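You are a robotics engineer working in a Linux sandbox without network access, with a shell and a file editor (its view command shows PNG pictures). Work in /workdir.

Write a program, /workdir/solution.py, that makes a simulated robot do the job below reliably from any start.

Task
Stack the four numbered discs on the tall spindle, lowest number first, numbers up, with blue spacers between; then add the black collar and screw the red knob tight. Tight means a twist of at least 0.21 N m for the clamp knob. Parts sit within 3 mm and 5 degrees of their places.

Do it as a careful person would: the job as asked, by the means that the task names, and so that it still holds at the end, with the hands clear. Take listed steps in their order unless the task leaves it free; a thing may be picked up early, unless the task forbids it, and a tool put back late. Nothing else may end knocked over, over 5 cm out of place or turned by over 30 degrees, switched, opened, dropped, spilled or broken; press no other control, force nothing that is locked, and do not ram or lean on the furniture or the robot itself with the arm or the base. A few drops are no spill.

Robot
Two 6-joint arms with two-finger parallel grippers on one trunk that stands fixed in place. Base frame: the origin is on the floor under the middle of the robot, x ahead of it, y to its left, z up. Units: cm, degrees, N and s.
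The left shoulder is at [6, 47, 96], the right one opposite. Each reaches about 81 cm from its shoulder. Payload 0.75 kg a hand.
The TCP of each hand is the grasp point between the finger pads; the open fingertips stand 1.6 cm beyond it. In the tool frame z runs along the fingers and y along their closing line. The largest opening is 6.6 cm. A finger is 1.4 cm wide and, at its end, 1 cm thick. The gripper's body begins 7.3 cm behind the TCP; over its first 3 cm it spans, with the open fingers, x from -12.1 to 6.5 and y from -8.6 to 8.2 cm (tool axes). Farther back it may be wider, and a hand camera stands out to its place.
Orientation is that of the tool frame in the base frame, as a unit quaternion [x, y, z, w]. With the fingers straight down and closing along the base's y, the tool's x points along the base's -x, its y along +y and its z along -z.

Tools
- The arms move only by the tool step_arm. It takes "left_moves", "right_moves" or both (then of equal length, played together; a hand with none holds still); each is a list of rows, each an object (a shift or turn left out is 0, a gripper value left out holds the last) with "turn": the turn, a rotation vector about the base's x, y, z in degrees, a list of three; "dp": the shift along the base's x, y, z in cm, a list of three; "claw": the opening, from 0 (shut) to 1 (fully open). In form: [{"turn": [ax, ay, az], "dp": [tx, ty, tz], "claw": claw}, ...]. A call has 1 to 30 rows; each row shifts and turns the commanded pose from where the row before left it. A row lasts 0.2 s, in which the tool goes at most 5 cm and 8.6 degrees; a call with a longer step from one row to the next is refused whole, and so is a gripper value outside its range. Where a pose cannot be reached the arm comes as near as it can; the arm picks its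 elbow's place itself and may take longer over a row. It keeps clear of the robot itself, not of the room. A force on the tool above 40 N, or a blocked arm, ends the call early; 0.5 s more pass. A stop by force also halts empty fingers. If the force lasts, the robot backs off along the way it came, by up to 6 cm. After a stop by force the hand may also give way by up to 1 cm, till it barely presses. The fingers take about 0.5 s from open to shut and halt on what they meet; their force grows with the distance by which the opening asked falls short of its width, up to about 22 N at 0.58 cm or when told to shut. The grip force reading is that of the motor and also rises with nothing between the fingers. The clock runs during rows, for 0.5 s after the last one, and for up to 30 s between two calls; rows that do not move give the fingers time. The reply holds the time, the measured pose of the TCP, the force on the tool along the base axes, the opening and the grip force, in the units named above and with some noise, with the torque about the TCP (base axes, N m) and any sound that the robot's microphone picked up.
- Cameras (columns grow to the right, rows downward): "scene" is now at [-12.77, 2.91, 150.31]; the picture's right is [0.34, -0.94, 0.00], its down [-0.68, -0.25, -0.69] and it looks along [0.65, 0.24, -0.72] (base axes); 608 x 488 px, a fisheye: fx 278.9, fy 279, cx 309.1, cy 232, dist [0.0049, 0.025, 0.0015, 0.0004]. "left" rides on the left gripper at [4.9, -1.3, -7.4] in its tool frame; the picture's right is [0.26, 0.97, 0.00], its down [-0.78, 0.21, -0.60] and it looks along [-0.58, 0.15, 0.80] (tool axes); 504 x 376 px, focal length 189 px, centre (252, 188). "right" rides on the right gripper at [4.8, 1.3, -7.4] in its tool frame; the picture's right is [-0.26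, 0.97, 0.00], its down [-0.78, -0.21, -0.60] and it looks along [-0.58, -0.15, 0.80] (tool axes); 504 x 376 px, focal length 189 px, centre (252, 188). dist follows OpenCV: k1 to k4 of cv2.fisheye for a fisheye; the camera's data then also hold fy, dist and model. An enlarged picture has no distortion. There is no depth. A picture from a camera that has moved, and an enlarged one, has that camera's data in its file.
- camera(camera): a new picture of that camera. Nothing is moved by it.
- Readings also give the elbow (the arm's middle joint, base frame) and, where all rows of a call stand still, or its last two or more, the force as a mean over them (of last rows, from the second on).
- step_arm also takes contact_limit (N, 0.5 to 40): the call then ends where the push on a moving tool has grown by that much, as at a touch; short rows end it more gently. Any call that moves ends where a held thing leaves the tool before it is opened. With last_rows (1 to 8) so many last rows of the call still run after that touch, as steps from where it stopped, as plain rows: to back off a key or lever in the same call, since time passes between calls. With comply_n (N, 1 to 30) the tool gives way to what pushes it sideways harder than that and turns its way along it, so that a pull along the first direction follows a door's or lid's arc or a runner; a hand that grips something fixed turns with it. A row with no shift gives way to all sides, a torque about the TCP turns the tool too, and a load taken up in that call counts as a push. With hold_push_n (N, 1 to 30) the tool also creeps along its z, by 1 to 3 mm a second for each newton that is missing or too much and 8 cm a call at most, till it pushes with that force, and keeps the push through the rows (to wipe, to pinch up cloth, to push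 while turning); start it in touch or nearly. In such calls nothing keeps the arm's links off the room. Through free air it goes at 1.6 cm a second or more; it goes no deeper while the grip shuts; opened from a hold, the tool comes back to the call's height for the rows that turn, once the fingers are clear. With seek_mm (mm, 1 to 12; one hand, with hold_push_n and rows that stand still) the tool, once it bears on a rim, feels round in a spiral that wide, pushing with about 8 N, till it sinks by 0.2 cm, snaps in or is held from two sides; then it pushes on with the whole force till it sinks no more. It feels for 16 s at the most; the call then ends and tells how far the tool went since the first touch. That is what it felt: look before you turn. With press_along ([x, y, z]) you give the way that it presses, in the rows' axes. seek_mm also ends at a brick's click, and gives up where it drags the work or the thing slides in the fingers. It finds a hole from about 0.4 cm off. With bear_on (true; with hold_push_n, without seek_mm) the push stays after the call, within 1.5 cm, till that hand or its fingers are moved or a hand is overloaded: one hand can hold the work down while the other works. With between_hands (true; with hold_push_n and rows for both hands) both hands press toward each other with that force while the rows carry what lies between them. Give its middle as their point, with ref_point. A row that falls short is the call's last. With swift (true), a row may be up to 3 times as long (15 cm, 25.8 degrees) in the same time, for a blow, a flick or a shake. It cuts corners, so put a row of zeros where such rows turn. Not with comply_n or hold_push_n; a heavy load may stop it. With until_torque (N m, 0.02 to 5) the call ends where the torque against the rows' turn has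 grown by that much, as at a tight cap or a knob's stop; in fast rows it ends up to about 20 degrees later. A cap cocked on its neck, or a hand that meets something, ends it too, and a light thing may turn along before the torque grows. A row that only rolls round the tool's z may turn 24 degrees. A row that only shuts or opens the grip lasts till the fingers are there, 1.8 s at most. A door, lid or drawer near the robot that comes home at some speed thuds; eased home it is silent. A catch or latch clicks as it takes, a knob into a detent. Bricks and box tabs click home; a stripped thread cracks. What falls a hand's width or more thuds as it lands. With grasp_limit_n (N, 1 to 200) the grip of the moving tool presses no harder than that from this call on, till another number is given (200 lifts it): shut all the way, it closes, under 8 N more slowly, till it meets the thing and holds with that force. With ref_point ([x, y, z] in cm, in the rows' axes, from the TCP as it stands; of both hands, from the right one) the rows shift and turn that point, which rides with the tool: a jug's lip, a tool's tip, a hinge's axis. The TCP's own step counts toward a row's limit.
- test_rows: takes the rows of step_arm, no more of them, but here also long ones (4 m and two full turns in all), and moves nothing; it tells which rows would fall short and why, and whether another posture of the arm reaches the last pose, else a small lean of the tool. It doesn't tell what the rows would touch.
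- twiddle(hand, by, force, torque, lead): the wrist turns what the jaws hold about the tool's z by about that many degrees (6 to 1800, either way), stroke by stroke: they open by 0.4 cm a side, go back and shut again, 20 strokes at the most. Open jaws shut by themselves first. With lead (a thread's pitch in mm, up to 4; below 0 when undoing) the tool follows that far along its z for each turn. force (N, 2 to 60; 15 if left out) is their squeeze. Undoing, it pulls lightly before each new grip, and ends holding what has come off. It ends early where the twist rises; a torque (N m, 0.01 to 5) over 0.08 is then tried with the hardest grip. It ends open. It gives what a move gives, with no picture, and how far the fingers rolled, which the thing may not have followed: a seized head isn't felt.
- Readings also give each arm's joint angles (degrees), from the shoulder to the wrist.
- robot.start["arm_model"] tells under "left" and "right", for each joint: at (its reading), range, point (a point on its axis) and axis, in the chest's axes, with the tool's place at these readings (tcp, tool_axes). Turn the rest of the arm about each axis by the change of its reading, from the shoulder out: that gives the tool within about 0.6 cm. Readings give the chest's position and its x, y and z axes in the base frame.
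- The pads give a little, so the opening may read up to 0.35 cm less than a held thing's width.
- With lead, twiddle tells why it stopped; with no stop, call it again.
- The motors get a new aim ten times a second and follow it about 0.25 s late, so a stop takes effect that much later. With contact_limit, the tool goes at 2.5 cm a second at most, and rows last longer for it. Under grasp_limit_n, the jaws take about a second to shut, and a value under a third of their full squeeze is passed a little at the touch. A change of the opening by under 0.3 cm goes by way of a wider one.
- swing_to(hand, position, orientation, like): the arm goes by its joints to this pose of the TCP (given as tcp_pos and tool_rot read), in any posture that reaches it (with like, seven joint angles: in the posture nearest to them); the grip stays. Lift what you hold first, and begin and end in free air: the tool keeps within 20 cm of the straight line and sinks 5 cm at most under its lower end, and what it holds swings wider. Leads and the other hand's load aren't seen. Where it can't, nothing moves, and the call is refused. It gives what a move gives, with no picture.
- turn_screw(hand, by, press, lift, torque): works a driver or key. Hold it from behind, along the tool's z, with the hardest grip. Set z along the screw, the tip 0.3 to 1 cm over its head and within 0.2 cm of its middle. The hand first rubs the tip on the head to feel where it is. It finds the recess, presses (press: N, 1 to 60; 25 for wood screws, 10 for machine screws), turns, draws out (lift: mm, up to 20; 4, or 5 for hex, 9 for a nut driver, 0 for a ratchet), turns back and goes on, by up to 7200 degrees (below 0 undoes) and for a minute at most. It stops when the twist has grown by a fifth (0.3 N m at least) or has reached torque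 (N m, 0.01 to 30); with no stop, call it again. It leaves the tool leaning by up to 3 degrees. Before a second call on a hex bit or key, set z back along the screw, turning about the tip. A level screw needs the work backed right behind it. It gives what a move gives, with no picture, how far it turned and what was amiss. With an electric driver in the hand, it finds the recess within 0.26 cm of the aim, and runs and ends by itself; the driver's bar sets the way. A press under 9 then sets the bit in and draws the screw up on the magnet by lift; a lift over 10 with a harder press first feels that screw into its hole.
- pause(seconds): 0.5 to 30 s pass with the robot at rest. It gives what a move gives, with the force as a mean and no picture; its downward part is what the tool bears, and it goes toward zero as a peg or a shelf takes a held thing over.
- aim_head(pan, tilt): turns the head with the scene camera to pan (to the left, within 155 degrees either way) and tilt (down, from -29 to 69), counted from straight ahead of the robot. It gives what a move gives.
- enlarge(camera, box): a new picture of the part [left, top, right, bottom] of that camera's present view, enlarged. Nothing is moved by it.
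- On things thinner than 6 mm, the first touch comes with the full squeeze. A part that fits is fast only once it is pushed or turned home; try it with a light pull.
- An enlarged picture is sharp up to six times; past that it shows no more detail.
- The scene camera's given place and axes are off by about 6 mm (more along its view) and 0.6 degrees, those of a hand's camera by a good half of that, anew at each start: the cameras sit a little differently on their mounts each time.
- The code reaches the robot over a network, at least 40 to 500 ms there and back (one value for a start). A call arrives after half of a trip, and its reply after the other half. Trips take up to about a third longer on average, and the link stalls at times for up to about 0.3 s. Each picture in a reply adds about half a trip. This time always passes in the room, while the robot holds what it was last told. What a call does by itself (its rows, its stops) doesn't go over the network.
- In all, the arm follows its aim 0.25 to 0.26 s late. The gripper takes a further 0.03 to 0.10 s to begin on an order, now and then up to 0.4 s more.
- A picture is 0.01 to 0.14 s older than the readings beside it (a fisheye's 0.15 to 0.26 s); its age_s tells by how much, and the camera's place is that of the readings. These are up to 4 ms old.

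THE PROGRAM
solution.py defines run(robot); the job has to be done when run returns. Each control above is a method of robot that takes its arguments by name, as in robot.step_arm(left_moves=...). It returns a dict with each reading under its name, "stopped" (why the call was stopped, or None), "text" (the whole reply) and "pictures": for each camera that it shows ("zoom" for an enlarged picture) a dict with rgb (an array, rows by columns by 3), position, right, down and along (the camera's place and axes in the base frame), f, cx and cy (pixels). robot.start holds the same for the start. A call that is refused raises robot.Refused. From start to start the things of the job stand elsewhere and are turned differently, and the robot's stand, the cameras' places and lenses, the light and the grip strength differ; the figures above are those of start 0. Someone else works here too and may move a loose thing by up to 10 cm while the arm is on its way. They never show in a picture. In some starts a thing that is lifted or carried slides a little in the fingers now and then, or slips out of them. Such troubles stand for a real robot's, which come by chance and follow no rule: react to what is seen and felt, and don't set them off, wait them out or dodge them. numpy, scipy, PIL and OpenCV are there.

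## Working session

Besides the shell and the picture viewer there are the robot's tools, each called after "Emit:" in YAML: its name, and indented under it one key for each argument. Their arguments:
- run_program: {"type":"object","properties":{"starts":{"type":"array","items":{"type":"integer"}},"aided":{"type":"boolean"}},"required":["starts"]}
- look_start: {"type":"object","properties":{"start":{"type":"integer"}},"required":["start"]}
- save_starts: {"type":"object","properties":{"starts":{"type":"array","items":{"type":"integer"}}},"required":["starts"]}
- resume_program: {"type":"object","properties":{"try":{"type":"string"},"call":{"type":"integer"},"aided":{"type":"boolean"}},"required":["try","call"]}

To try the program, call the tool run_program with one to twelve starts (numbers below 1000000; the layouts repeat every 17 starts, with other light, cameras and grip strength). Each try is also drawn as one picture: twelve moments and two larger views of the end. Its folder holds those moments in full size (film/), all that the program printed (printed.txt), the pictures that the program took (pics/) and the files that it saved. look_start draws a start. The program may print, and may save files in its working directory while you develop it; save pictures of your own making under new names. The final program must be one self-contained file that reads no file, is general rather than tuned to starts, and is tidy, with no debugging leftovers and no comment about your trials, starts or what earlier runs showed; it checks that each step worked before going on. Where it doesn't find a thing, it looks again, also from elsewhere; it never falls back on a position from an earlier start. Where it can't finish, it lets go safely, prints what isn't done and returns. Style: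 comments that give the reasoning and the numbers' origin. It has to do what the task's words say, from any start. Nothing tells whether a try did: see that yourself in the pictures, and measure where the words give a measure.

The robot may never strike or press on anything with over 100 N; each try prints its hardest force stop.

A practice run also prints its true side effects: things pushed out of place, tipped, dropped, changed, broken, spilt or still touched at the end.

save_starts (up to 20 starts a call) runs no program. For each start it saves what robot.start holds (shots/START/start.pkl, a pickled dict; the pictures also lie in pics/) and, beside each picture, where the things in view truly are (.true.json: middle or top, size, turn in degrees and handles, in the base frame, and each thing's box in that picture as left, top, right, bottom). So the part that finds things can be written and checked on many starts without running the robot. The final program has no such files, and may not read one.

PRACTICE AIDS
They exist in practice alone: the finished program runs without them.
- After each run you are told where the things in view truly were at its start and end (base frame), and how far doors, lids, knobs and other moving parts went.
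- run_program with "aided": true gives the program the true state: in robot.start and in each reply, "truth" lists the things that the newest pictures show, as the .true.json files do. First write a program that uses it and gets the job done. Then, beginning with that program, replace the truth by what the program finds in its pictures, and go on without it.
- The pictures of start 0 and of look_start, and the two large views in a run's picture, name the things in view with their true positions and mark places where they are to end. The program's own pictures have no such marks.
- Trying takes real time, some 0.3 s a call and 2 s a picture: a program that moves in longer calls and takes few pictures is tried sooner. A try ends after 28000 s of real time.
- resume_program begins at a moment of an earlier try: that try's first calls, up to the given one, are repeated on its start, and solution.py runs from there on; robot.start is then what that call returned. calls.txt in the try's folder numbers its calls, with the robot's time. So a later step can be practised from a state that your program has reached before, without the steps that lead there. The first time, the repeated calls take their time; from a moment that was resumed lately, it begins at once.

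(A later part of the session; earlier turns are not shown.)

```bash
cd /workdir && cat src/a_geom.py src/b_arm.py
```

```text
import collections
import contextlib
import copy
import itertools

import cv2
import numpy as np
from scipy.linalg import block_diag
from scipy.optimize import least_squares
from scipy.spatial.distance import cdist
from scipy.spatial.transform import Rotation

X, Y, Z = np.eye(3)
RANDOM = np.random.default_rng(0)


class Trouble(Exception):
    """A step did not work; the text says which."""


class Resisted(Trouble):
    """A turn was ended by the torque that it was told to stop at."""


def unit(v):
    v = np.asarray(v, float)
    return v / np.linalg.norm(v, axis=-1, keepdims=True)


def rot(degrees):
    """Matrix (or matrices) of a rotation vector."""
    return Rotation.from_rotvec(degrees, degrees=True).as_matrix()


def rotvec(R):
    return Rotation.from_matrix(R).as_rotvec(degrees=True)


def heading(degrees):
    return np.array([np.cos(np.radians(degrees)), np.sin(np.radians(degrees)), 0.0])


def frame(z, y):
    """Tool axes from the fingers' direction and the closing line."""
    z = unit(z)
    x = unit(np.cross(y, z))
    return np.column_stack([x, np.cross(z, x), z])


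def segment(a, b, n):
    """Points and tangents of a straight edge."""
    return np.linspace(a, b, n), np.tile(unit(np.subtract(b, a)), (n, 1))


def circle(centre, axis, radius, n=60):
    """Points and tangents of a circular edge, anticlockwise about its axis."""
    u = unit(np.cross(axis, [0.6, 0.7, 0.1]))
    a = np.linspace(0, 2 * np.pi, n, endpoint=False)[:, None]
    out = np.cos(a) * u + np.sin(a) * np.cross(axis, u)
    return centre + radius * out, np.cross(axis, out)


def join(*edges):
    return tuple(np.concatenate(part) for part in zip(*edges))


def sample(image, uv):
    """Picture values at any array of places; NaN outside the picture."""
    n = uv.size // 2
    places = np.zeros((n // 1024 + 1, 1024, 2), np.float32)     # remap takes no rows longer than 32767
    places.reshape(-1, 2)[:n] = np.clip(uv, -9, 9999).reshape(-1, 2)
    out = cv2.remap(image, places, None, cv2.INTER_LINEAR, borderMode=cv2.BORDER_CONSTANT, borderValue=(np.nan,) * 3)
    return out.reshape(-1, *image.shape[2:])[:n].reshape(uv.shape[:-1] + image.shape[2:])


def grid(*axes):
    return np.stack(np.meshgrid(*axes), -1).reshape(-1, len(axes))


class View:
    """A pinhole picture with its camera's pose (R: columns right, down, along)."""

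    def __init__(self, picture):
        self.rgb = np.asarray(picture["rgb"])[..., :3].astype(np.float32)
        self.C = np.array(picture["position"], float)
        self.R = Rotation.from_matrix(np.column_stack([picture[k] for k in ("right", "down", "along")])).as_matrix()
        self.f = picture["f"]
        self.centre = np.array([picture["cx"], picture["cy"]]) - 0.5    # pixel indices count from a pixel's middle
        # The logarithm makes contrast independent of exposure; the offset keeps the grain in black areas down.
        self.tone = self.whole = np.log(cv2.GaussianBlur(self.rgb.mean(2), (0, 0), 0.8) + 20)

    def but(self, **changes):
        other = copy.copy(self)
        other.__dict__.update(changes)
        return other

    def moved(self, by):
        """The same picture, its camera turned about itself (by[:3]) and shifted (by[3:])."""
        return self.but(R=rot(by[:3]) @ self.R, C=self.C + by[3:])

    def project(self, points):
        q = (points - self.C) @ self.R
        return self.centre + self.f * q[..., :2] / np.maximum(q[..., 2:], 1e-3)

    def ray(self, uv):
        d = (np.asarray(uv, float) - self.centre) / self.f
        return unit(d @ self.R[:, :2].T + self.R[:, 2])

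    def hit(self, uv, level, axis=2):
        """Where the rays through uv meet the plane with that coordinate."""
        d = self.ray(uv)
        return self.C + d * ((level - self.C[axis]) / d[..., axis:axis + 1])

    def scale(self, point):
        """Pixels to a centimetre at that point."""
        return self.f / max((point - self.C) @ self.R[:, 2], 3)

    def without(self, bodies):
        """The picture with convex bodies, each given by points on it, blanked out."""
        mask = np.zeros(self.tone.shape, np.uint8)
        for points in bodies:
            points = points[(points - self.C) @ self.R[:, 2] > 0.3]
            if len(points) > 2:
                cv2.fillConvexPoly(mask, cv2.convexHull(np.clip(self.project(points), -3e4, 3e4).astype(np.int32)), 1)
        return self.but(tone=np.where(mask, np.float32(np.nan), self.tone))

    def shows(self, points):
        return np.isfinite(sample(self.tone, self.project(points)))

    def normals(self, points, tangents):
        """Places of edge points and the unit normals there (to the tangent's right as the picture is seen)."""
        uv = self.project(points)
        t = self.project(points + 0.01 * tangents) - uv
        return uv, t[..., ::-1] * [-1, 1] / (np.linalg.norm(t, axis=-1, keepdims=True) + 1e-9)

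    def contrast(self, points, tangents, width):
        """Rise in tone across edges, over that many pixels to each side."""
        uv, n = self.normals(points, tangents)
        return np.nan_to_num(sample(self.tone, uv + width * n) - sample(self.tone, uv - width * n))

    def edges(self, points, tangents, reach, sign=0):
        """The best edge within reach (pixels) across each point: its place, its normal and whether there is one."""
        uv, n = self.normals(points, tangents)
        t = np.arange(-reach - 1.5, reach + 1.6, 0.5)
        line = uv[:, None] + t[:, None] * n[:, None]
        along = n[:, None, ::-1] * [1, -1]
        profile = sum(sample(self.tone, line + k * along) for k in (-1.5, 0, 1.5)) / 3
        slope = profile[:, 4:] - profile[:, :-4]
        sign = np.broadcast_to(sign, len(uv))[:, None]
        slope = np.where(sign == 0, np.abs(slope), slope * sign)
        peak = (slope[:, 1:-1] >= slope[:, :-2]) & (slope[:, 1:-1] > slope[:, 2:])
        slope = np.nan_to_num(slope)
        # Among clear edges the nearer one wins: strength counts by its root only.
        merit = peak * np.sqrt(np.clip(slope[:, 1:-1], 0, None)) * np.exp(-0.7 * (t[3:-3] / reach) ** 2)
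        i, row = merit.argmax(1), np.arange(len(uv))
        a, b, c = slope[row, i], slope[row, i + 1], slope[row, i + 2]
        offset = t[i + 3] + 0.25 * (a - c) / np.minimum(a - 2 * b + c, -1e-9)
        found = (merit.max(1) > 0) & (b > 0.03)
        return uv + np.where(found, offset, 0)[:, None] * n, n, found


def search(scores, spread, tries=3000):
    """Best offset by rounds of random tries, one round a scoring function; spread is the root of their covariance."""
    z = 1.2 * RANDOM.normal(size=(3 * tries, len(spread)))
    for score in scores:
        best = z[np.argsort(0.5 * (z * z).sum(1) - score(z @ spread.T))[:tries // 40]]
        # Differences between good tries are steps of the right size along the right directions.
        a, b, c = best[RANDOM.integers(len(best), size=(3, tries))]
        z = np.vstack([best, a + RANDOM.uniform(0, 0.6, (tries, 1)) * (b - c)])
    return spread @ best[0]


Fit = collections.namedtuple("Fit", "x covariance hits")


def fit_edges(model, spread, reaches, start=None, noise=0.4):
    """Fit offsets so that modelled edges fall on those in the pictures.

    model(x) lists (view, points, tangents, sign of the contrast or 0). spread is the root of the offsets' covariance.
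    The covariance returned is that of the edges alone; hits counts, for each curve, the points that lie on an edge.
    """
    z = np.zeros(len(spread)) if start is None else np.linalg.solve(spread, start)
    for reach in reaches:
        seen = [view.edges(points, tangents, reach, sign) for view, points, tangents, sign in model(spread @ z)]

        def misses(z):
            return [((curve[0].project(curve[1]) - uv) * n).sum(1)[found]
                    for curve, (uv, n, found) in zip(model(spread @ z), seen)]

        def residuals(z):
            r = np.concatenate(misses(z)) / max(noise, reach / 5)
            # Cauchy's loss, so that wrong edges lose their pull; the prior stays quadratic.
            return np.r_[z, np.sign(r) * np.sqrt(np.log1p(r * r))]

        result = least_squares(residuals, z, max_nfev=12)
        z, slopes = result.x, result.jac[len(z):]
    covariance = spread @ np.linalg.inv(slopes.T @ slopes + 1e-4 * np.eye(len(z))) @ spread.T
    return Fit(spread @ z, covariance, np.array([np.sum(np.abs(m) < 2.5 * noise) for m in misses(z)]))


# ---------------------------------------------------------------- arms

# Link lengths, the upper arm's kink and the joint ranges are those of robot.start["arm_model"]. The ranges are drawn
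# in a little, and the elbow stays 9 degrees short of straight, where the arm would lose a direction.
UPPER, KINK, FORE, HAND = 30.585, 11.23, 30.0, 20.0
LOW = np.array([-170, -98, 20, -170, -100, -170])
HIGH = np.array([170, 68, 150, 170, 121, 170])
OPEN = 6.6

# What the readings do not know, with its likely size: the zero of each joint (degrees; the stated 2 to 6 lie mostly in
# the wrist), the camera's place (cm) and turn (degrees) on the tool, and the shift (cm) and tilt (degrees) of the arm's
# base against the table. Camera poses follow this model to within FLEX (turn in degrees, place in cm).
ERRORS = np.array([1, 0.6, 0.6, 3, 2.5, 3] + [0.4] * 3 + [0.35] * 3 + [1.2, 1.0, 0.15] + [0.35] * 2)
FLEX = np.array([0.08] * 3 + [0.04] * 3)


def about(axis, degrees):
    """Rotation about a coordinate axis (quicker than rot)."""
    c, s = np.cos(np.radians(degrees)), np.sin(np.radians(degrees))
    if axis == "x":
        return np.array([[1, 0, 0], [0, c, -s], [0, s, c]])
    return np.array([[c, 0, s], [0, 1, 0], [-s, 0, c]] if axis == "y" else [[c, -s, 0], [s, c, 0], [0, 0, 1]])


class Link:
    """The robot, with its latest readings."""

    def __init__(self, robot):
        self.robot, self.last = robot, dict(robot.start)

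    def call(self, name, **arguments):
        reply = getattr(self.robot, name)(**arguments)
        self.last.update(reply)
        return reply


class Arm:
    """One arm, commanded by true poses. Postures (q) are joint angles as they are read."""

    def __init__(self, link, name):
        self.link, self.name, self.side = link, name, 1 if name == "left" else -1
        self.shoulder = np.array([6.0, 47.0 * self.side, 96.0])
        self.errors = np.zeros(len(ERRORS))
        self.doubt = np.diag(ERRORS ** 2)   # their covariance
        self.sightings = []
        self.aim = self.read()              # the commanded pose, which the robot does not report
        self.way = np.zeros(6)              # which way each joint was last driven
        self.learnt = np.zeros((2, 6))      # lag beyond the friction model, for either way
        self.held = None                    # the Thing in its fingers
        self.exit = []                      # poses that lead from where it works back into free air

    def read(self):
        last = self.link.last
        return np.array(last[self.name + "_tcp_pos"]), Rotation.from_quat(last[self.name + "_tool_rot"]).as_matrix()

    def true(self, q, errors=None):
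        """TCP, tool axes and elbow as they truly lie in that posture."""
        errors = self.errors if errors is None else errors
        p, R, elbow = self.forward(q + errors[:6])
        tilt, base = self.base(errors)
        return base + tilt @ p, tilt @ R, base + tilt @ elbow

    def base(self, errors):
        tilt = about("x", errors[15]) @ about("y", errors[16])
        return tilt, self.shoulder + errors[12:15] - tilt @ self.shoulder

    def pose(self):
        return self.true(self.joints())[:2]

    def width(self):
        return self.link.last[self.name + "_width"]

    def joints(self):
        """Joint angles, refined from the tool's pose, which is reported more finely than they are."""
        coarse = np.delete(self.link.last[self.name + "_joint angles"], 2)
        fine = [q for q in self.inverse(*self.read()) if np.abs(q - coarse).max() < 1.5]
        return fine[0] if fine else coarse

    def forward(self, q):
        """TCP, tool axes and elbow as the readings would give them."""
        m = -self.side
        base = about("z", m * q[0])
        elbow = self.shoulder + UPPER * (base @ about("y", q[1] + KINK))[:, 2]
        fore = base @ about("y", q[1] + q[2])
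        R = fore @ about("z", m * q[3]) @ about("y", q[4]) @ about("z", m * q[5])
        return elbow + FORE * fore[:, 2] + HAND * R[:, 2], R, elbow

    def inverse(self, p, R):
        """Both wrist postures, elbow up, for a pose in the readings' frame."""
        m = -self.side
        w = p - HAND * R[:, 2] - self.shoulder
        d = np.linalg.norm(w)
        if not 5 < d < UPPER + FORE:
            return []
        waist = np.degrees(np.arctan2(w[1], w[0]))
        lift = np.degrees(np.arccos(w[2] / d) - np.arccos((UPPER ** 2 + d * d - FORE ** 2) / (2 * UPPER * d))) - KINK
        bend = np.degrees(np.arccos((d * d - UPPER ** 2 - FORE ** 2) / (2 * UPPER * FORE))) + KINK
        M = (about("z", waist) @ about("y", lift + bend)).T @ R
        a, b, c = np.degrees([np.arctan2(M[1, 2], M[0, 2]), np.arccos(np.clip(M[2, 2], -1, 1)),
                              np.arctan2(M[2, 1], -M[2, 0])])
        return [(np.array([m * waist, lift, bend, m * a + k, s * b, m * c + k]) + 180) % 360 - 180
                for k, s in ((0, 1), (180, -1))]

    def postures(self, p, R, slack=0):
        """The postures within the joints' ranges for a true pose."""
        tilt, base = self.base(self.errors)
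        options = [(q - self.errors[:6] + 180) % 360 - 180 for q in self.inverse((p - base) @ tilt, tilt.T @ R)]
        return [q for q in options if np.all(q > LOW - slack) and np.all(q < HIGH + slack)]

    def line(self, q, p, R, step, slack=0, before=()):
        """Postures along a straight move from q to a true pose, step cm apart; None if the arm cannot follow it."""
        p0, R0, _ = self.true(q)
        turn = rotvec(R @ R0.T)
        n = int(np.ceil(max(np.linalg.norm(p - p0) / step, np.linalg.norm(turn) / (2.5 * step), 1)))
        path = [*before, q]
        for k in range(1, n + 1):
            options = [q for q in self.postures(p0 + (p - p0) * k / n, rot(turn * k / n) @ R0, slack)
                       if np.abs(q - path[-1]).max() < 10 + 10 * step]
            if not options:
                return None
            path.append(options[0])
        return path

    def camera(self, q, given, errors=None):
        """True place and axes of the hand's camera, from those that the readings give for it in posture q."""
        errors = self.errors if errors is None else errors
        p0, R0, _ = self.forward(q)
        p, R, _ = self.true(q, errors)
        return p + R @ (R0.T @ (given[0] - p0) + errors[6:9]), R @ rot(errors[9:12]) @ R0.T @ given[1]

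    def camera_offset(self, q, given, C, R, errors):
        """Turn and shift from a camera pose to that which these errors would give."""
        place, axes = self.camera(q, given, errors)
        return np.r_[rotvec(axes @ R.T), place - C]

    def camera_spread(self, q, given):
        """Root of the covariance of the camera's pose."""
        C, R = self.camera(q, given)
        J = np.column_stack([self.camera_offset(q, given, C, R, self.errors + 0.01 * e) / 0.01
                             for e in np.eye(len(ERRORS))])
        return np.linalg.cholesky(J @ self.doubt @ J.T + 4 * np.diag(FLEX ** 2))

    def calibrate(self, q, given, C, R, covariance):
        """Add a camera pose that was measured against the table, and fit the errors to all of them."""
        self.sightings.append((q, given, C, R, np.linalg.inv(np.linalg.cholesky(covariance + np.diag(FLEX ** 2)))))

        def residuals(errors):
            r = np.concatenate([weight @ self.camera_offset(*seen, errors) for *seen, weight in self.sightings])
            return np.r_[errors / ERRORS, 2 * np.sign(r) * np.sqrt(np.log1p(r * r / 4))]

        result = least_squares(residuals, self.errors, x_scale=ERRORS)
        self.errors, self.doubt = result.x, np.linalg.inv(result.jac.T @ result.jac)

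    def lag(self, q, way):
        """Command minus angle at which each joint just moves that way (0: the middle of its dead band).

        Measured by ramping each joint to and fro. The shoulder's and elbow's friction grows with the weight they
        bear, and nearly cancels their sag on the way down.
        """
        p, R, elbow = self.forward(q)
        reach = np.linalg.norm((p - 0.5 * HAND * R[:, 2] - self.shoulder)[:2])
        minus = np.array([-0.17, -0.45 - 0.042 * reach, -0.87, -0.15, -0.15, -0.2]) + self.learnt[0]
        plus = np.array([0.17, -0.1, 0.15, 0.2, 0.25, 0.2]) + self.learnt[1]
        return (plus + minus) / 2 + way * (plus - minus) / 2

    def learn(self, before, target):
        """Put part of what a joint missed its target by into its lag, unless it had next to nothing to do."""
        now = self.joints()
        for j in range(6):
            if self.way[j] * (target[j] - before[j]) > 0.15:
                side = int(self.way[j] > 0)
                self.learnt[side, j] = np.clip(self.learnt[side, j] + 0.35 * (target[j] - now[j]), -1, 1)

    def play(self, rows, **limits):
        for k in range(0, len(rows), 30):
            self.check(self.link.call("step_arm", **{self.name + "_moves": rows[k:k + 30]}, **limits))

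    def check(self, reply):
        """After a stop the command is no longer known; a swing to where the arm stands makes it so again."""
        if reply["stopped"]:
            self.aim = self.read()
            with contextlib.suppress(self.link.robot.Refused):
                self.swing_to(self.joints())
            kind = Resisted if "torque" in reply["stopped"] else Trouble
            raise kind(f"the {self.name} arm {reply['stopped']}")

    def follow(self, path, **limits):
        """Through postures that lie one row apart, each joint led by its lag."""
        rows = []
        for a, b in zip(path, path[1:]):
            # A joint with next to nothing to do rests mid-band, where the command's scatter cannot move it.
            self.way = np.sign(b - a) * (np.abs(b - a) * (len(path) - 1) > [0.02, 0.03, 0.04, 0.06, 0.06, 0.15])
            p, R, _ = self.forward(b + self.lag(b, self.way))
            rows.append({"dp": (p - self.aim[0]).tolist(), "turn": rotvec(R @ self.aim[1].T).tolist()})
            self.aim = p, R
        self.play(rows, **limits)

    def glide(self, p, R, step=1.0, free=True):
        """Straight to a true pose at step cm a row. Only moves through free air tell about the joints' lag."""
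        path = self.line(self.joints(), p, R, step, slack=4)
        if path is None:
            raise Trouble(f"the {self.name} arm cannot reach that far")
        self.follow(path)
        if free:
            self.learn(path[0], path[-1])

    def settle(self, p, R, within=0.1, tries=4):
        """Repeat a move until the readings are there; the scatter of a single one is about a millimetre."""
        for _ in range(tries):
            now, axes = self.pose()
            if np.linalg.norm(now - p) < within and np.linalg.norm(rotvec(R @ axes.T)) < 0.3 + 4 * within:
                return
            self.glide(p, R)
        if np.linalg.norm(self.pose()[0] - p) > 0.5:
            raise Trouble(f"something holds the {self.name} hand back")

    def stir(self, p, R, radius):
        """Once round a level circle about a true pose, and back to that."""
        path = [self.joints()]
        for offset in [radius * heading(angle) for angle in range(0, 361, 30)] + [0]:
            path = self.line(path[-1], p + offset, R, 1.0, slack=4, before=path[:-1]) or path
        self.follow(path)

    def leave(self):
        """Back into free air, as far along the way as the arm reaches."""
        while self.exit:
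            (p, R), start = self.exit.pop(0), self.pose()[0]
            for share in (1, 0.7, 0.4):
                if self.line(self.joints(), start + share * (p - start), R, 1.0, slack=4):
                    self.glide(start + share * (p - start), R, free=False)
                    break

    def swing_to(self, q):
        way = np.sign(q - self.joints())
        p, R, _ = self.forward(q + self.lag(q, way))
        reply = self.link.call("swing_to", hand=self.name, position=p.tolist(),
                               orientation=Rotation.from_matrix(R).as_quat().tolist(), like=np.insert(q, 2, 0).tolist())
        self.aim, self.way = (p, R), way
        return reply

    def grip(self, *widths):
        """To an opening, or slowly through several."""
        self.play([{"claw": float(np.clip(width / OPEN, 0, 1))} for width in widths] + [{}])
```

```bash
cd /workdir && cat src/c_room.py src/d_see.py
```

```text
# ---------------------------------------------------------------- the bench and what stands on it

# The fixture's dimensions, measured in pictures. Places count from the foot of the spindle, on the table.
TABLE = 80.0
SLOTS, SLOT, TABLE_END = np.arange(-7.48, 13, 5), 0.78, 37.5
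PLATE = np.array([3.8, 3.21, 0.6])                 # the spindle's foot: half length, half width, height
POST, POST_TOP, ROD, ROD_TOP = 1.6, 5.5, 0.24, 15.4     # radius and top of the shoulder and of the rod
RACKS = np.array([[x, y, 5.75] for x in (-3.0, 9.0) for y in (13.88, 27.38)])    # the discs' middles
RADIUS = {"disc": 5.25, "spacer": 1.6, "collar": 2.2, "knob": 1.6}
HEIGHT = {"disc": 0.6, "spacer": 1.8, "collar": 1.2, "knob": 2.1}
COUNTS = {"spacer": 3, "collar": 1, "knob": 1}

# The hand as spheres (x, y, z, radius) in tool axes. A finger's y counts from its pad.
FINGER = np.array([[s * x, r, z, r] for s in (-1, 1) for x, z, r in (
    (0.2, 1.1, 0.5), (0.25, 0.3, 0.55), (0.35, -0.6, 0.65), (0.45, -1.6, 0.8), (0.8, -2.8, 1.1), (1.2, -4.5, 1.6),
    (1.2, -6.2, 1.6))])
BODY = np.array([[x, y, -8.9, 1.7] for x in (-0.9, 0.9) for y in np.linspace(-7.1, 7.1, 9)]            # rail
                + [[-9.3, 0, -10.7, 3.4], [-5, 0, -12.5, 2.2], [5.2, 0, -8.8, 2.3]]                    # housing, camera
                + [[0, 0, z, 3.2] for z in (-12.5, -16, -20)])                                         # wrist
MARGIN = 4.0        # kept in swings, where the arm trails its aim by up to 2 cm


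def block(low, high):
    return np.add(low, high) / 2, np.subtract(high, low) / 2, None


def drum(centre, radius, length, axis=2):
    return centre, np.array([radius, length / 2]), axis


def distance(points, solid):
    """From points to a block or drum; negative inside."""
    centre, half, axis = solid
    d = np.abs(points - centre)
    if axis is not None:
        d = np.stack([np.hypot(d[..., axis - 1], d[..., axis - 2]), d[..., axis]], -1)
    d = d - half
    return np.linalg.norm(np.maximum(d, 0), axis=-1) + np.minimum(d.max(-1), 0)


def hull(solid):
    """Points whose convex hull is the solid."""
    centre, half, axis = solid
    if axis is None:
        return centre + half * grid([-1, 1], [-1, 1], [-1, 1])
    along = np.eye(3)[axis]
    return np.vstack([circle(centre + s * half[1] * along, along, half[0], 20)[0] for s in (-1, 1)])


def spheres(arm, q, width, loaded=True):
    """Spheres that cover the arm in that posture (the fingers' come first), and what it holds."""
    p, R, elbow = arm.true(q)
    finger = FINGER + [0, width / 2, 0, 0]
    hand = np.vstack([finger, finger * [1, -1, 1, 1], BODY] + ([arm.held.balls()] if loaded and arm.held else []))
    links = np.vstack([np.linspace(p - HAND * R[:, 2], elbow, 7)[1:], np.linspace(elbow, arm.shoulder, 7)[1:4]])
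    return np.vstack([np.c_[p + hand[:, :3] @ R.T, hand[:, 3]], np.c_[links, np.full(len(links), 3.5)]])


# A straight path through poses, begun in posture q; gap is its least clearance.
Way = collections.namedtuple("Way", "merit gap q poses")


def best(ways):
    return max(filter(None, ways), key=lambda way: way.merit, default=None)


class Thing:
    def __init__(self, kind, centre, axis=2):
        self.kind, self.centre, self.number = kind, np.array(centre, float), None
        self.axis = axis                            # 0 for a disc that stands on edge in its rack
        self.face = Z if axis == 2 else -X          # the side that is to end on top
        self.place = self.up = None                 # its middle and that side in tool axes, while it is held

    def balls(self):
        """Spheres that cover it while it is held, in tool axes."""
        radius, ball = RADIUS[self.kind], max(HEIGHT[self.kind] / 2, 1)
        return np.insert(circle(self.place, self.up, radius - 0.8 * ball, int(4 * radius))[0], 3, ball, axis=1)

    def pose(self, centre, bearing):
        """The tool's pose that holds it face up with its middle there, turned about the vertical by the bearing."""
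        R = about("z", bearing) @ frame(self.up, [0.3, 0.7, 0.6]).T
        return centre - R @ self.place, R

    def solid(self):
        return drum(self.centre, RADIUS[self.kind], HEIGHT[self.kind], self.axis)

    def __str__(self):
        return self.kind if self.number is None else f"{self.kind} {self.number}"


class Room:
    """Where things are, and how the arms get about between them."""

    def __init__(self, link):
        self.link = link
        self.left, self.right = Arm(link, "left"), Arm(link, "right")
        self.foot = None        # of the spindle
        self.loose = []         # things in the racks or on the table
        self.stack = []         # things on the spindle

    def other(self, arm):
        return self.left if arm is self.right else self.right

    def top(self):
        return self.foot[2] + POST_TOP + sum(HEIGHT[thing.kind] for thing in self.stack)

    def racks(self):
        """Each rack is a flange with two walls on it."""
        return [block(place - [half, 4.1, 0], place + [half, 4.1, height])
                for place in self.foot + RACKS * [1, 1, 0] for half, height in ((1.9, 0.4), (1.0, 2.8))]

    def spindle(self):
        return [block(self.foot - PLATE * [1, 1, 0], self.foot + PLATE),
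                drum(self.foot + Z * POST_TOP / 2, POST, POST_TOP), drum(self.foot + Z * ROD_TOP / 2, ROD, ROD_TOP)]

    def things(self, but=None):
        return [thing.solid() for thing in self.loose + self.stack if thing is not but]

    def furniture(self):
        platform = block([-50, -70, 0], [18, 70, 83.3])     # the robot's own
        if self.foot is None:
            return [platform, block([18, -100, 0], [100, 100, 97]), block([62, -100, 0], [100, 100, 200])]
        # Behind the slotted table stand a laptop and a test rig; the rig's button box lies a little nearer.
        return [platform, block(self.foot + [29, -100, 0], self.foot + [100, 100, 100]),
                block(self.foot + [23, -49, 0], self.foot + [40, -35, 7])] + self.racks() + self.spindle()

    def gaps(self, arm, path, width, working=None):
        """The arm's distance from everything else, for each posture of a path.

        When it is working on a thing, that thing does not count, nor does what the fingers are meant to come close to.
        """
        balls = np.array([spheres(arm, q, width, not working) for q in path])
        points = balls[..., :3]
        floor = np.min([points[..., 2] - TABLE] + [distance(points, thing.solid()) for thing in self.stack], 0)
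        if working:     # heights are known best, so a gap to what lies underneath counts threefold
            floor = 3 * floor - 2 * balls[..., 3]
            floor[:, :2 * len(FINGER)] = np.inf
        solids = self.furniture() + [thing.solid() for thing in self.loose if thing is not working]
        other = self.other(arm)
        theirs = spheres(other, other.joints(), other.width(), not working)
        apart = (cdist(points.reshape(-1, 3), theirs[:, :3]) - theirs[:, 3]).min(1).reshape(floor.shape)
        return (np.min([floor, apart] + [distance(points, solid) for solid in solids], 0) - balls[..., 3]).min(1)

    def way(self, arm, poses, width, working):
        """The best Way to go straight through the poses (TCP, axes), or None."""
        ways = []
        for q in arm.postures(*poses[0]):
            path = [q]
            for pose in poses[1:]:
                path = path and arm.line(path[-1], *pose, 2.0, before=path[:-1])
            # With the wrist or the elbow straight, small moves of the tool need large ones of two joints.
            elbow, wrist = np.abs(path)[:, [2, 4]].min(0) if path else (0, 0)
            if wrist > 12:
                gap = self.gaps(arm, path, width, working).min()
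                merit = min(gap, 3) - (max(35 - wrist, 0) + max(45 - elbow, 0)) / 20
                ways.append(Way(merit - np.abs(q - arm.joints()).sum() / 1000 - abs(q[3]) / 400, gap, q, poses))
        return best(ways)

    def passable(self, arm, a, b):
        """Whether a swing from posture a to b is clear, and one that swing_to accepts."""
        path = np.linspace(a, b, 3 + int(np.abs(b - a).max() / 4))
        tcp = np.array([arm.forward(q)[0] for q in path])
        chord = np.linspace(tcp[0], tcp[-1], 20)
        if cdist(tcp, chord).min(1).max() > 18 or tcp[:, 2].min() < chord[:, 2].min() - 4:
            return False
        gap = self.gaps(arm, path, arm.width())
        # An end that lies within the margin has to be left briskly.
        ends = [gap[k] - 0.3 + 0.25 * np.linalg.norm(tcp - tcp[k], axis=1) for k in (0, -1)]
        return np.all(gap > np.minimum(MARGIN, np.minimum(*ends)))

    def routes(self, arm, start, goal):
        """Clear routes as lists of postures: the direct one, then by way of one or two raised postures."""
        if self.passable(arm, start, goal):
            yield [goal]
        vias = start + RANDOM.uniform(size=(150, 1)) * (goal - start) + [0, -12, -3, 0, 0, 0]
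        vias = np.clip(vias + RANDOM.normal(size=vias.shape) * [12, 12, 15, 20, 20, 20], LOW, HIGH)
        vias = vias[self.gaps(arm, vias, arm.width()) > MARGIN + 1]
        out, back = [], []
        for via in sorted(vias, key=lambda q: np.linalg.norm(q - start) + np.linalg.norm(q - goal)):
            leaves, arrives = self.passable(arm, start, via), self.passable(arm, via, goal)
            if leaves and arrives:
                yield [via, goal]
            out += [via] * int(leaves)
            back += [via] * int(arrives)
        for a, b in itertools.islice(itertools.product(out[:15], back[:15]), 200):
            if self.passable(arm, a, b):
                yield [a, b, goal]

    def travel(self, arm, goal):
        arm.leave()
        for _ in range(4):
            start = arm.joints()
            for route in self.routes(arm, start, goal):
                try:
                    for q in route:
                        arm.check(arm.swing_to(q))
                    return
                except self.link.robot.Refused:
                    if np.abs(arm.joints() - start).max() > 1:
                        break
        raise Trouble(f"the {arm.name} arm finds no clear way")

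    def park(self, arm):
        """Upright beside its shoulder, where it hides nothing from the scene camera."""
        goal = np.array([0.0, -50, 120, 0, 100, 0])
        if np.abs(arm.joints() - goal).max() > 5:
            self.travel(arm, goal)


# ---------------------------------------------------------------- seeing

# The scene camera's stated errors: 0.6 degrees, and 0.6 cm or somewhat more.
SCENE_SPREAD = np.diag([0.7] * 3 + [0.8] * 3)
# Measured in enlargements: heights of the ends of a thing's widest part, from its middle; radius of its bore's mouth.
RIMS = {"disc": (-0.25, 0.25), "spacer": (-0.85, 0.85), "collar": (-0.55, 0.55), "knob": (-0.27, 0.62)}
BORES = {"disc": 0.28, "collar": 0.41}
LABEL = 3.55        # the number's height above a racked disc's middle
FONTS = cv2.FONT_HERSHEY_SIMPLEX, cv2.FONT_HERSHEY_COMPLEX      # without and with serifs
LAST=[]; DBG=[]


def fingers(p, R, width, margin):
    """Corner points of the two wedge-shaped fingers."""
    corners = np.array([[x * (half + margin), width / 2 + y, z] for x in (-1, 1)
                        for half, thick, z in ((0.47, 0.2, 1.6 + margin), (2.7, 3.2, -4.5), (2.7, 3.2, -7))
                        for y in (-margin, thick + margin)])
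    return [p + corners * [1, s, 1] @ R.T for s in (-1, 1)]


def slot_score(view, room, blur):
    """A function that rates camera corrections: dark lines where the slots show, and none where they are covered."""
    points = room.foot + grid(SLOTS, np.arange(-45, TABLE_END + 8, 1.2), [0])
    points = points[np.abs(view.ray(view.project(points)) @ view.R[:, 2]) > 0.4]
    bare = view.but(tone=np.zeros((2000, 2000), np.float32), centre=np.array([1000, 1000]), f=min(view.f, 600))
    covered = ~bare.without(map(hull, room.racks() + room.spindle()[:1])).shows(points)
    weight = np.where(covered | (points[:, 1] > room.foot[1] + TABLE_END), -1.5, 1)
    weight *= bare.without(map(hull, room.things() + room.spindle()[1:])).shows(points)
    points, weight = points[weight != 0].astype(np.float32), weight[weight != 0]
    pixels = view.scale(room.foot + [0, 10, 0])
    size = 2 * int(max(1.2 * pixels, 9)) + 1
    dark = cv2.morphologyEx(view.whole, cv2.MORPH_BLACKHAT, cv2.getStructuringElement(cv2.MORPH_ELLIPSE, (size, size)))
    dark = cv2.GaussianBlur(np.minimum(dark / 0.3, 1), (0, 0), blur) - 0.3 + 0 * view.tone

    def score(by):
        q = (points - (view.C + by[:, None, 3:]).astype(np.float32)) @ (rot(by[:, :3]) @ view.R).astype(np.float32)
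        return np.nan_to_num(sample(dark, view.centre + view.f * q[..., :2] / np.maximum(q[..., 2:], 1e-3))) @ weight
    return score


def landmarks(view, room):
    """The fixture's edges that the view should show, as (points, tangents, sign): slots first."""
    foot, ys = room.foot, (-45, TABLE_END - 1)
    slots = join(*[segment(foot + [x - s * SLOT / 2, ys[s < 0], 0], foot + [x - s * SLOT / 2, ys[s > 0], 0], 80)
                   for x in SLOTS for s in (1, -1)])
    # The foot's straight sides, anticlockwise, short of its round corners.
    plate = join(*[segment(foot + PLATE * [a + 0.75 * b, b - 0.75 * a, 1], foot + PLATE * [a - 0.75 * b, b + 0.75 * a, 1], 14)
                   for a, b in ((1, 0), (0, 1), (-1, 0), (0, -1))])
    end = join(*[segment(foot + [x + 1, TABLE_END, 0], foot + [x + 4, TABLE_END, 0], 6) for x in SLOTS[:-1]])
    things = room.things() + room.racks()
    curves = [(slots, -1, things + room.spindle()), (plate, -1, things + room.spindle()[1:]), (end, 0, things)]
    for disc in room.loose:
        if disc.kind == "disc" and disc.axis == 0:
            out = X * np.sign(view.C[0] - disc.centre[0])
            points, tangents = circle(disc.centre + out * HEIGHT["disc"] / 2, out, RADIUS["disc"] - 0.08)
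            free = points[:, 2] > foot[2] + 3.5
            nearer = [s for s in room.things(disc) if np.linalg.norm(s[0] - view.C) < np.linalg.norm(disc.centre - view.C)]
            if unit(view.C - disc.centre) @ out > 0.2:      # seen edge-on, face and rim run together
                curves.append(((points[free], tangents[free]), 1, nearer))
    seen = []
    for (points, tangents), sign, solids in curves:
        keep = view.without(map(hull, solids)).shows(points) & (view.f / np.linalg.norm(points - view.C, axis=1) > 3.5)
        seen.append((points[keep], tangents[keep], sign))
    return seen


def locate(view, room, spread):
    """The camera's correction against the fixture (a Fit), or None if the picture does not bear it out."""
    start = None
    if np.linalg.norm(spread[:3]) > 0.8:
        start = search([slot_score(view, room, blur) for blur in (4, 3, 2, 1.5, 1.5, 1.5)], spread)
    curves = landmarks(view if start is None else view.moved(start), room)
    fit = fit_edges(lambda by: [(view.moved(by), *curve) for curve in curves], spread, (5, 3, 2), start)
    wanted = np.array([len(points) for points, _, _ in curves])
    # Slots alone would fit just as well one slot over, or anywhere along them.
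    if fit.hits[0] > max(0.55 * wanted[0], 40) and fit.hits[1:].sum() > max(0.35 * wanted[1:].sum(), 10):
        return fit
    return None


def find_shift(view, room):
    """How far the fixture stands from where the room has it, to a centimetre: its lines are slid over the picture."""
    shifts = grid(np.arange(-14, 14, 0.25), np.arange(-22, 22, 0.5), [0])
    score = slot_score(view, room, 1.5)(np.c_[0 * shifts, -shifts])
    for points, tangents, sign in landmarks(view, room)[1:]:
        score += sign * np.clip(view.contrast(points + shifts[:, None], tangents, 3), -0.3, 0.3).sum(1) / 0.3
    return shifts[score.argmax()]


def tinted(view, kind):
    """The picture in a tone in which that kind of thing is dark."""
    if kind in ("disc", "collar"):
        return view
    red, green, blue = np.log(cv2.GaussianBlur(view.rgb, (0, 0), 0.8) + 20).transpose(2, 0, 1)
    return view.but(tone=(red - blue if kind == "spacer" else green - red) + 0 * view.tone)


def outline(view, kind, centre, face, n):
    """The edges of a thing as (points, tangents, sign), for one middle or many; face is its side toward the camera."""
    out, tangents = circle(np.zeros(3), face, 1, n)
    rim = centre[..., None, :] + RADIUS[kind] * out
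    wall = ((view.C - rim) * out).sum(-1, keepdims=True) > 0        # where its wall shows, the lower rim bounds it
    curves = [(rim + np.where(wall, *RIMS[kind]) * face, tangents, int(kind != "disc"))]    # steel mirrors: any tone
    if kind in BORES:       # these two have no colour, but a black bore
        points, tangents = circle(HEIGHT[kind] / 2 * face, face, BORES[kind], n // 3)
        curves.append((centre[..., None, :] + points, tangents, 1))
    return curves


def rate(view, kind, centres, face, n=30, widths=(0.05, 0.15)):
    """How well each of these middles suits the picture: 1 for a clear edge all round, near and farther from it."""
    scores = []
    for points, tangents, sign in outline(view, kind, centres, face, n):
        for width in widths:
            rise = view.contrast(points, tangents, max(width * view.scale(centres.mean(0)), 1.5))
            scores.append(np.clip(rise if sign else np.abs(rise), -0.25, 0.25) / 0.25)
    return np.concatenate(scores, -1).mean(-1)


def measure(view, kind, centres, face, shift, turn=np.eye(3) / 100):
    """The middle and face of a thing, begun from the best of the middles offered; None if it is not there.

    The columns of shift and turn say how far it may be expected to lie from that, and which way.
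    """
    view = tinted(view, kind)
    scores = rate(view, kind, centres, face)
    LAST[:]=[scores.max()]
    if scores.max() < (0.33 if kind in BORES else 0.4):
        return None
    start, pixels = centres[scores.argmax()], view.scale(centres[scores.argmax()])
    fit = fit_edges(lambda by: [(view, *curve) for curve in outline(view, kind, start + by[3:], rot(by[:3]) @ face, 60)],
                    block_diag(turn, shift), np.maximum(pixels * np.array([0.2, 0.1, 0.06]), [3, 2.5, 2]),
                    noise=max(0.4, pixels / 80))
    LAST[:]=scores.max(),*fit.hits,view.shows(outline(view,kind,start,face,60)[0][0]).sum()
    # Glare can wipe out half of the 60 points; but holes in the rig's base plate pass for the collar with 20 of them.
    return (start + fit.x[3:], rot(fit.x[:3]) @ face) if fit.hits[0] >= (28 if kind == "collar" else 18) else None


def around(centre, axes, reach, step):
    """A grid of places about a centre, spanned by the columns of axes."""
    return centre + grid(*[np.arange(-reach, reach + 1e-6, step)] * axes.shape[1]) @ axes.T


def standing(view, kind, places):
    """The middles of all things of a kind that stand on any of these places."""
    centres, found = places + Z * HEIGHT[kind] / 2, []
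    centres = centres[view.shows(centres + Z * HEIGHT[kind] / 2)]
    scores = rate(tinted(view, kind), kind, centres, Z, 15, [0.3]) if len(centres) else np.zeros(1)
    for _ in range(COUNTS[kind] + 5):
        if scores.max() < 0.28:
            break
        centre = centres[scores.argmax()]
        seen = measure(view, kind, around(centre, np.eye(3, 2), 0.6, 0.1), Z, np.diag([0.5, 0.5, 0.02]))
        DBG.append((kind,centre,scores.max(),list(LAST),seen))
        found += [seen[0]] if seen else []
        scores[np.linalg.norm(centres - centre, axis=1) < 1.8 * RADIUS[kind]] = 0
    return found


def glyph(ink):
    """A digit cut to its bounds and brought to one size, with zero mean and unit length."""
    x, y, w, h = cv2.boundingRect((ink > 0.5).astype(np.uint8))
    small = cv2.GaussianBlur(cv2.resize(ink[y:y + h, x:x + w], (16, 24), interpolation=cv2.INTER_AREA), (0, 0), 1)
    return unit((small - small.mean()).ravel())


def read_number(view, disc):
    """The number on a racked disc; None unless all its digits are clear."""
    across, up = np.meshgrid(np.arange(-2.4, 2.4, 0.025), np.arange(1.8, -1.8, -0.025))
    points = disc.centre - X * HEIGHT["disc"] / 2 - across[..., None] * Y + (LABEL + up[..., None]) * Z
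    patch = np.nan_to_num(sample(view.rgb.mean(2), view.project(points))).astype(np.uint8)
    _, white = cv2.threshold(patch, 0, 1, cv2.THRESH_OTSU)
    # Digits are the dark islands of the right height (about 1.2 cm) in the white label.
    _, islands, boxes, _ = cv2.connectedComponentsWithStats(1 - white, connectivity=4)
    digits = [k for k in np.argsort(boxes[:, 0]) if 30 < boxes[k, 3] < 70 and 8 < boxes[k, 2] < 60]
    text = ""
    for k in digits:
        ink, scores = glyph((islands == k).astype(np.float32)), {}
        for digit, font, weight in itertools.product("0123456789", FONTS, (7, 10)):
            model = cv2.putText(np.zeros((110, 110), np.uint8), digit, (20, 85), font, 3, 1, weight)
            scores[digit] = max(scores.get(digit, -1), ink @ glyph(model.astype(np.float32)))
        text += max(scores, key=scores.get) if max(scores.values()) > 0.6 else "?"
    return int(text) if text.isdigit() else None


class Eyes:
    """Takes pictures and gives them their true camera poses."""

    def __init__(self, room):
        self.room, self.link = room, room.link
        self.correction = np.zeros(6)       # of the scene camera's pose
        start = self.link.robot.start
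        self.lenses = dict(start["pictures"])
        self.mounts = {}                    # each hand camera's place and axes in tool axes
        for arm in (room.left, room.right):
            view, (p, R) = View(start["pictures"][arm.name]), arm.read()
            self.mounts[arm.name] = (view.C - p) @ R, R.T @ view.R

    def aim_head(self, pan, tilt):
        self.link.call("aim_head", pan=pan, tilt=tilt)
        self.lenses["scene"] = self.link.call("camera", camera="scene")["pictures"]["scene"]

    def take(self, name, C, R, points):
        """The camera's picture, enlarged to show the points if there are any."""
        if points is None:
            return self.link.call("camera", camera=name)["pictures"][name]
        lens = self.lenses[name]
        d = (points - C) @ R
        r = np.hypot(d[:, 0], d[:, 1]) + 1e-9
        angle = np.arctan2(r, d[:, 2])
        if "dist" in lens:
            off = angle * np.polyval(np.r_[lens["dist"][::-1], 1], angle ** 2)
        else:
            off = np.tan(np.minimum(angle, 1.2))
        uv = [lens["cx"], lens["cy"]] + lens["f"] * d[:, :2] * (off / r)[:, None]
        size = np.array(lens["rgb"].shape[1::-1])
        half = np.clip(np.ptp(uv, axis=0) / 2, size[0] / 14, size / 2)      # sharpness ends at six times
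        middle = np.clip((uv.min(0) + uv.max(0)) / 2, half, size - half)
        box = [int(v) for v in np.r_[middle - half, middle + half]]
        return self.link.call("enlarge", camera=name, box=box)["pictures"]["zoom"]

    def scene(self, points):
        """An enlargement from the scene camera that shows those points."""
        lens = View(self.lenses["scene"]).moved(self.correction)
        return View(self.take("scene", lens.C, lens.R, points)).moved(self.correction)

    def hand(self, arm, points=None):
        """A picture from the arm's camera."""
        (p, R), (place, axes) = arm.read(), self.mounts[arm.name]
        C, axes = arm.camera(arm.joints(), (p + R @ place, R @ axes))
        view = View(self.take(arm.name, C, axes, points))
        C, axes = arm.camera(arm.joints(), (view.C, view.R))
        return view.but(C=C, R=axes, given=(view.C, view.R))

    def sight(self, arm):
        """A picture from an empty hand, which goes into the arm's calibration; None if the fixture does not show."""
        view, q = self.hand(arm), arm.joints()
        view = view.without(fingers(*arm.pose(), arm.width(), 0.5))
        for _ in range(2):      # the search is a random one
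            fit = locate(view, self.room, arm.camera_spread(q, view.given))
            if fit:
                view = view.moved(fit.x)
                arm.calibrate(q, view.given, view.C, view.R, fit.covariance)
                return view
        return None
```

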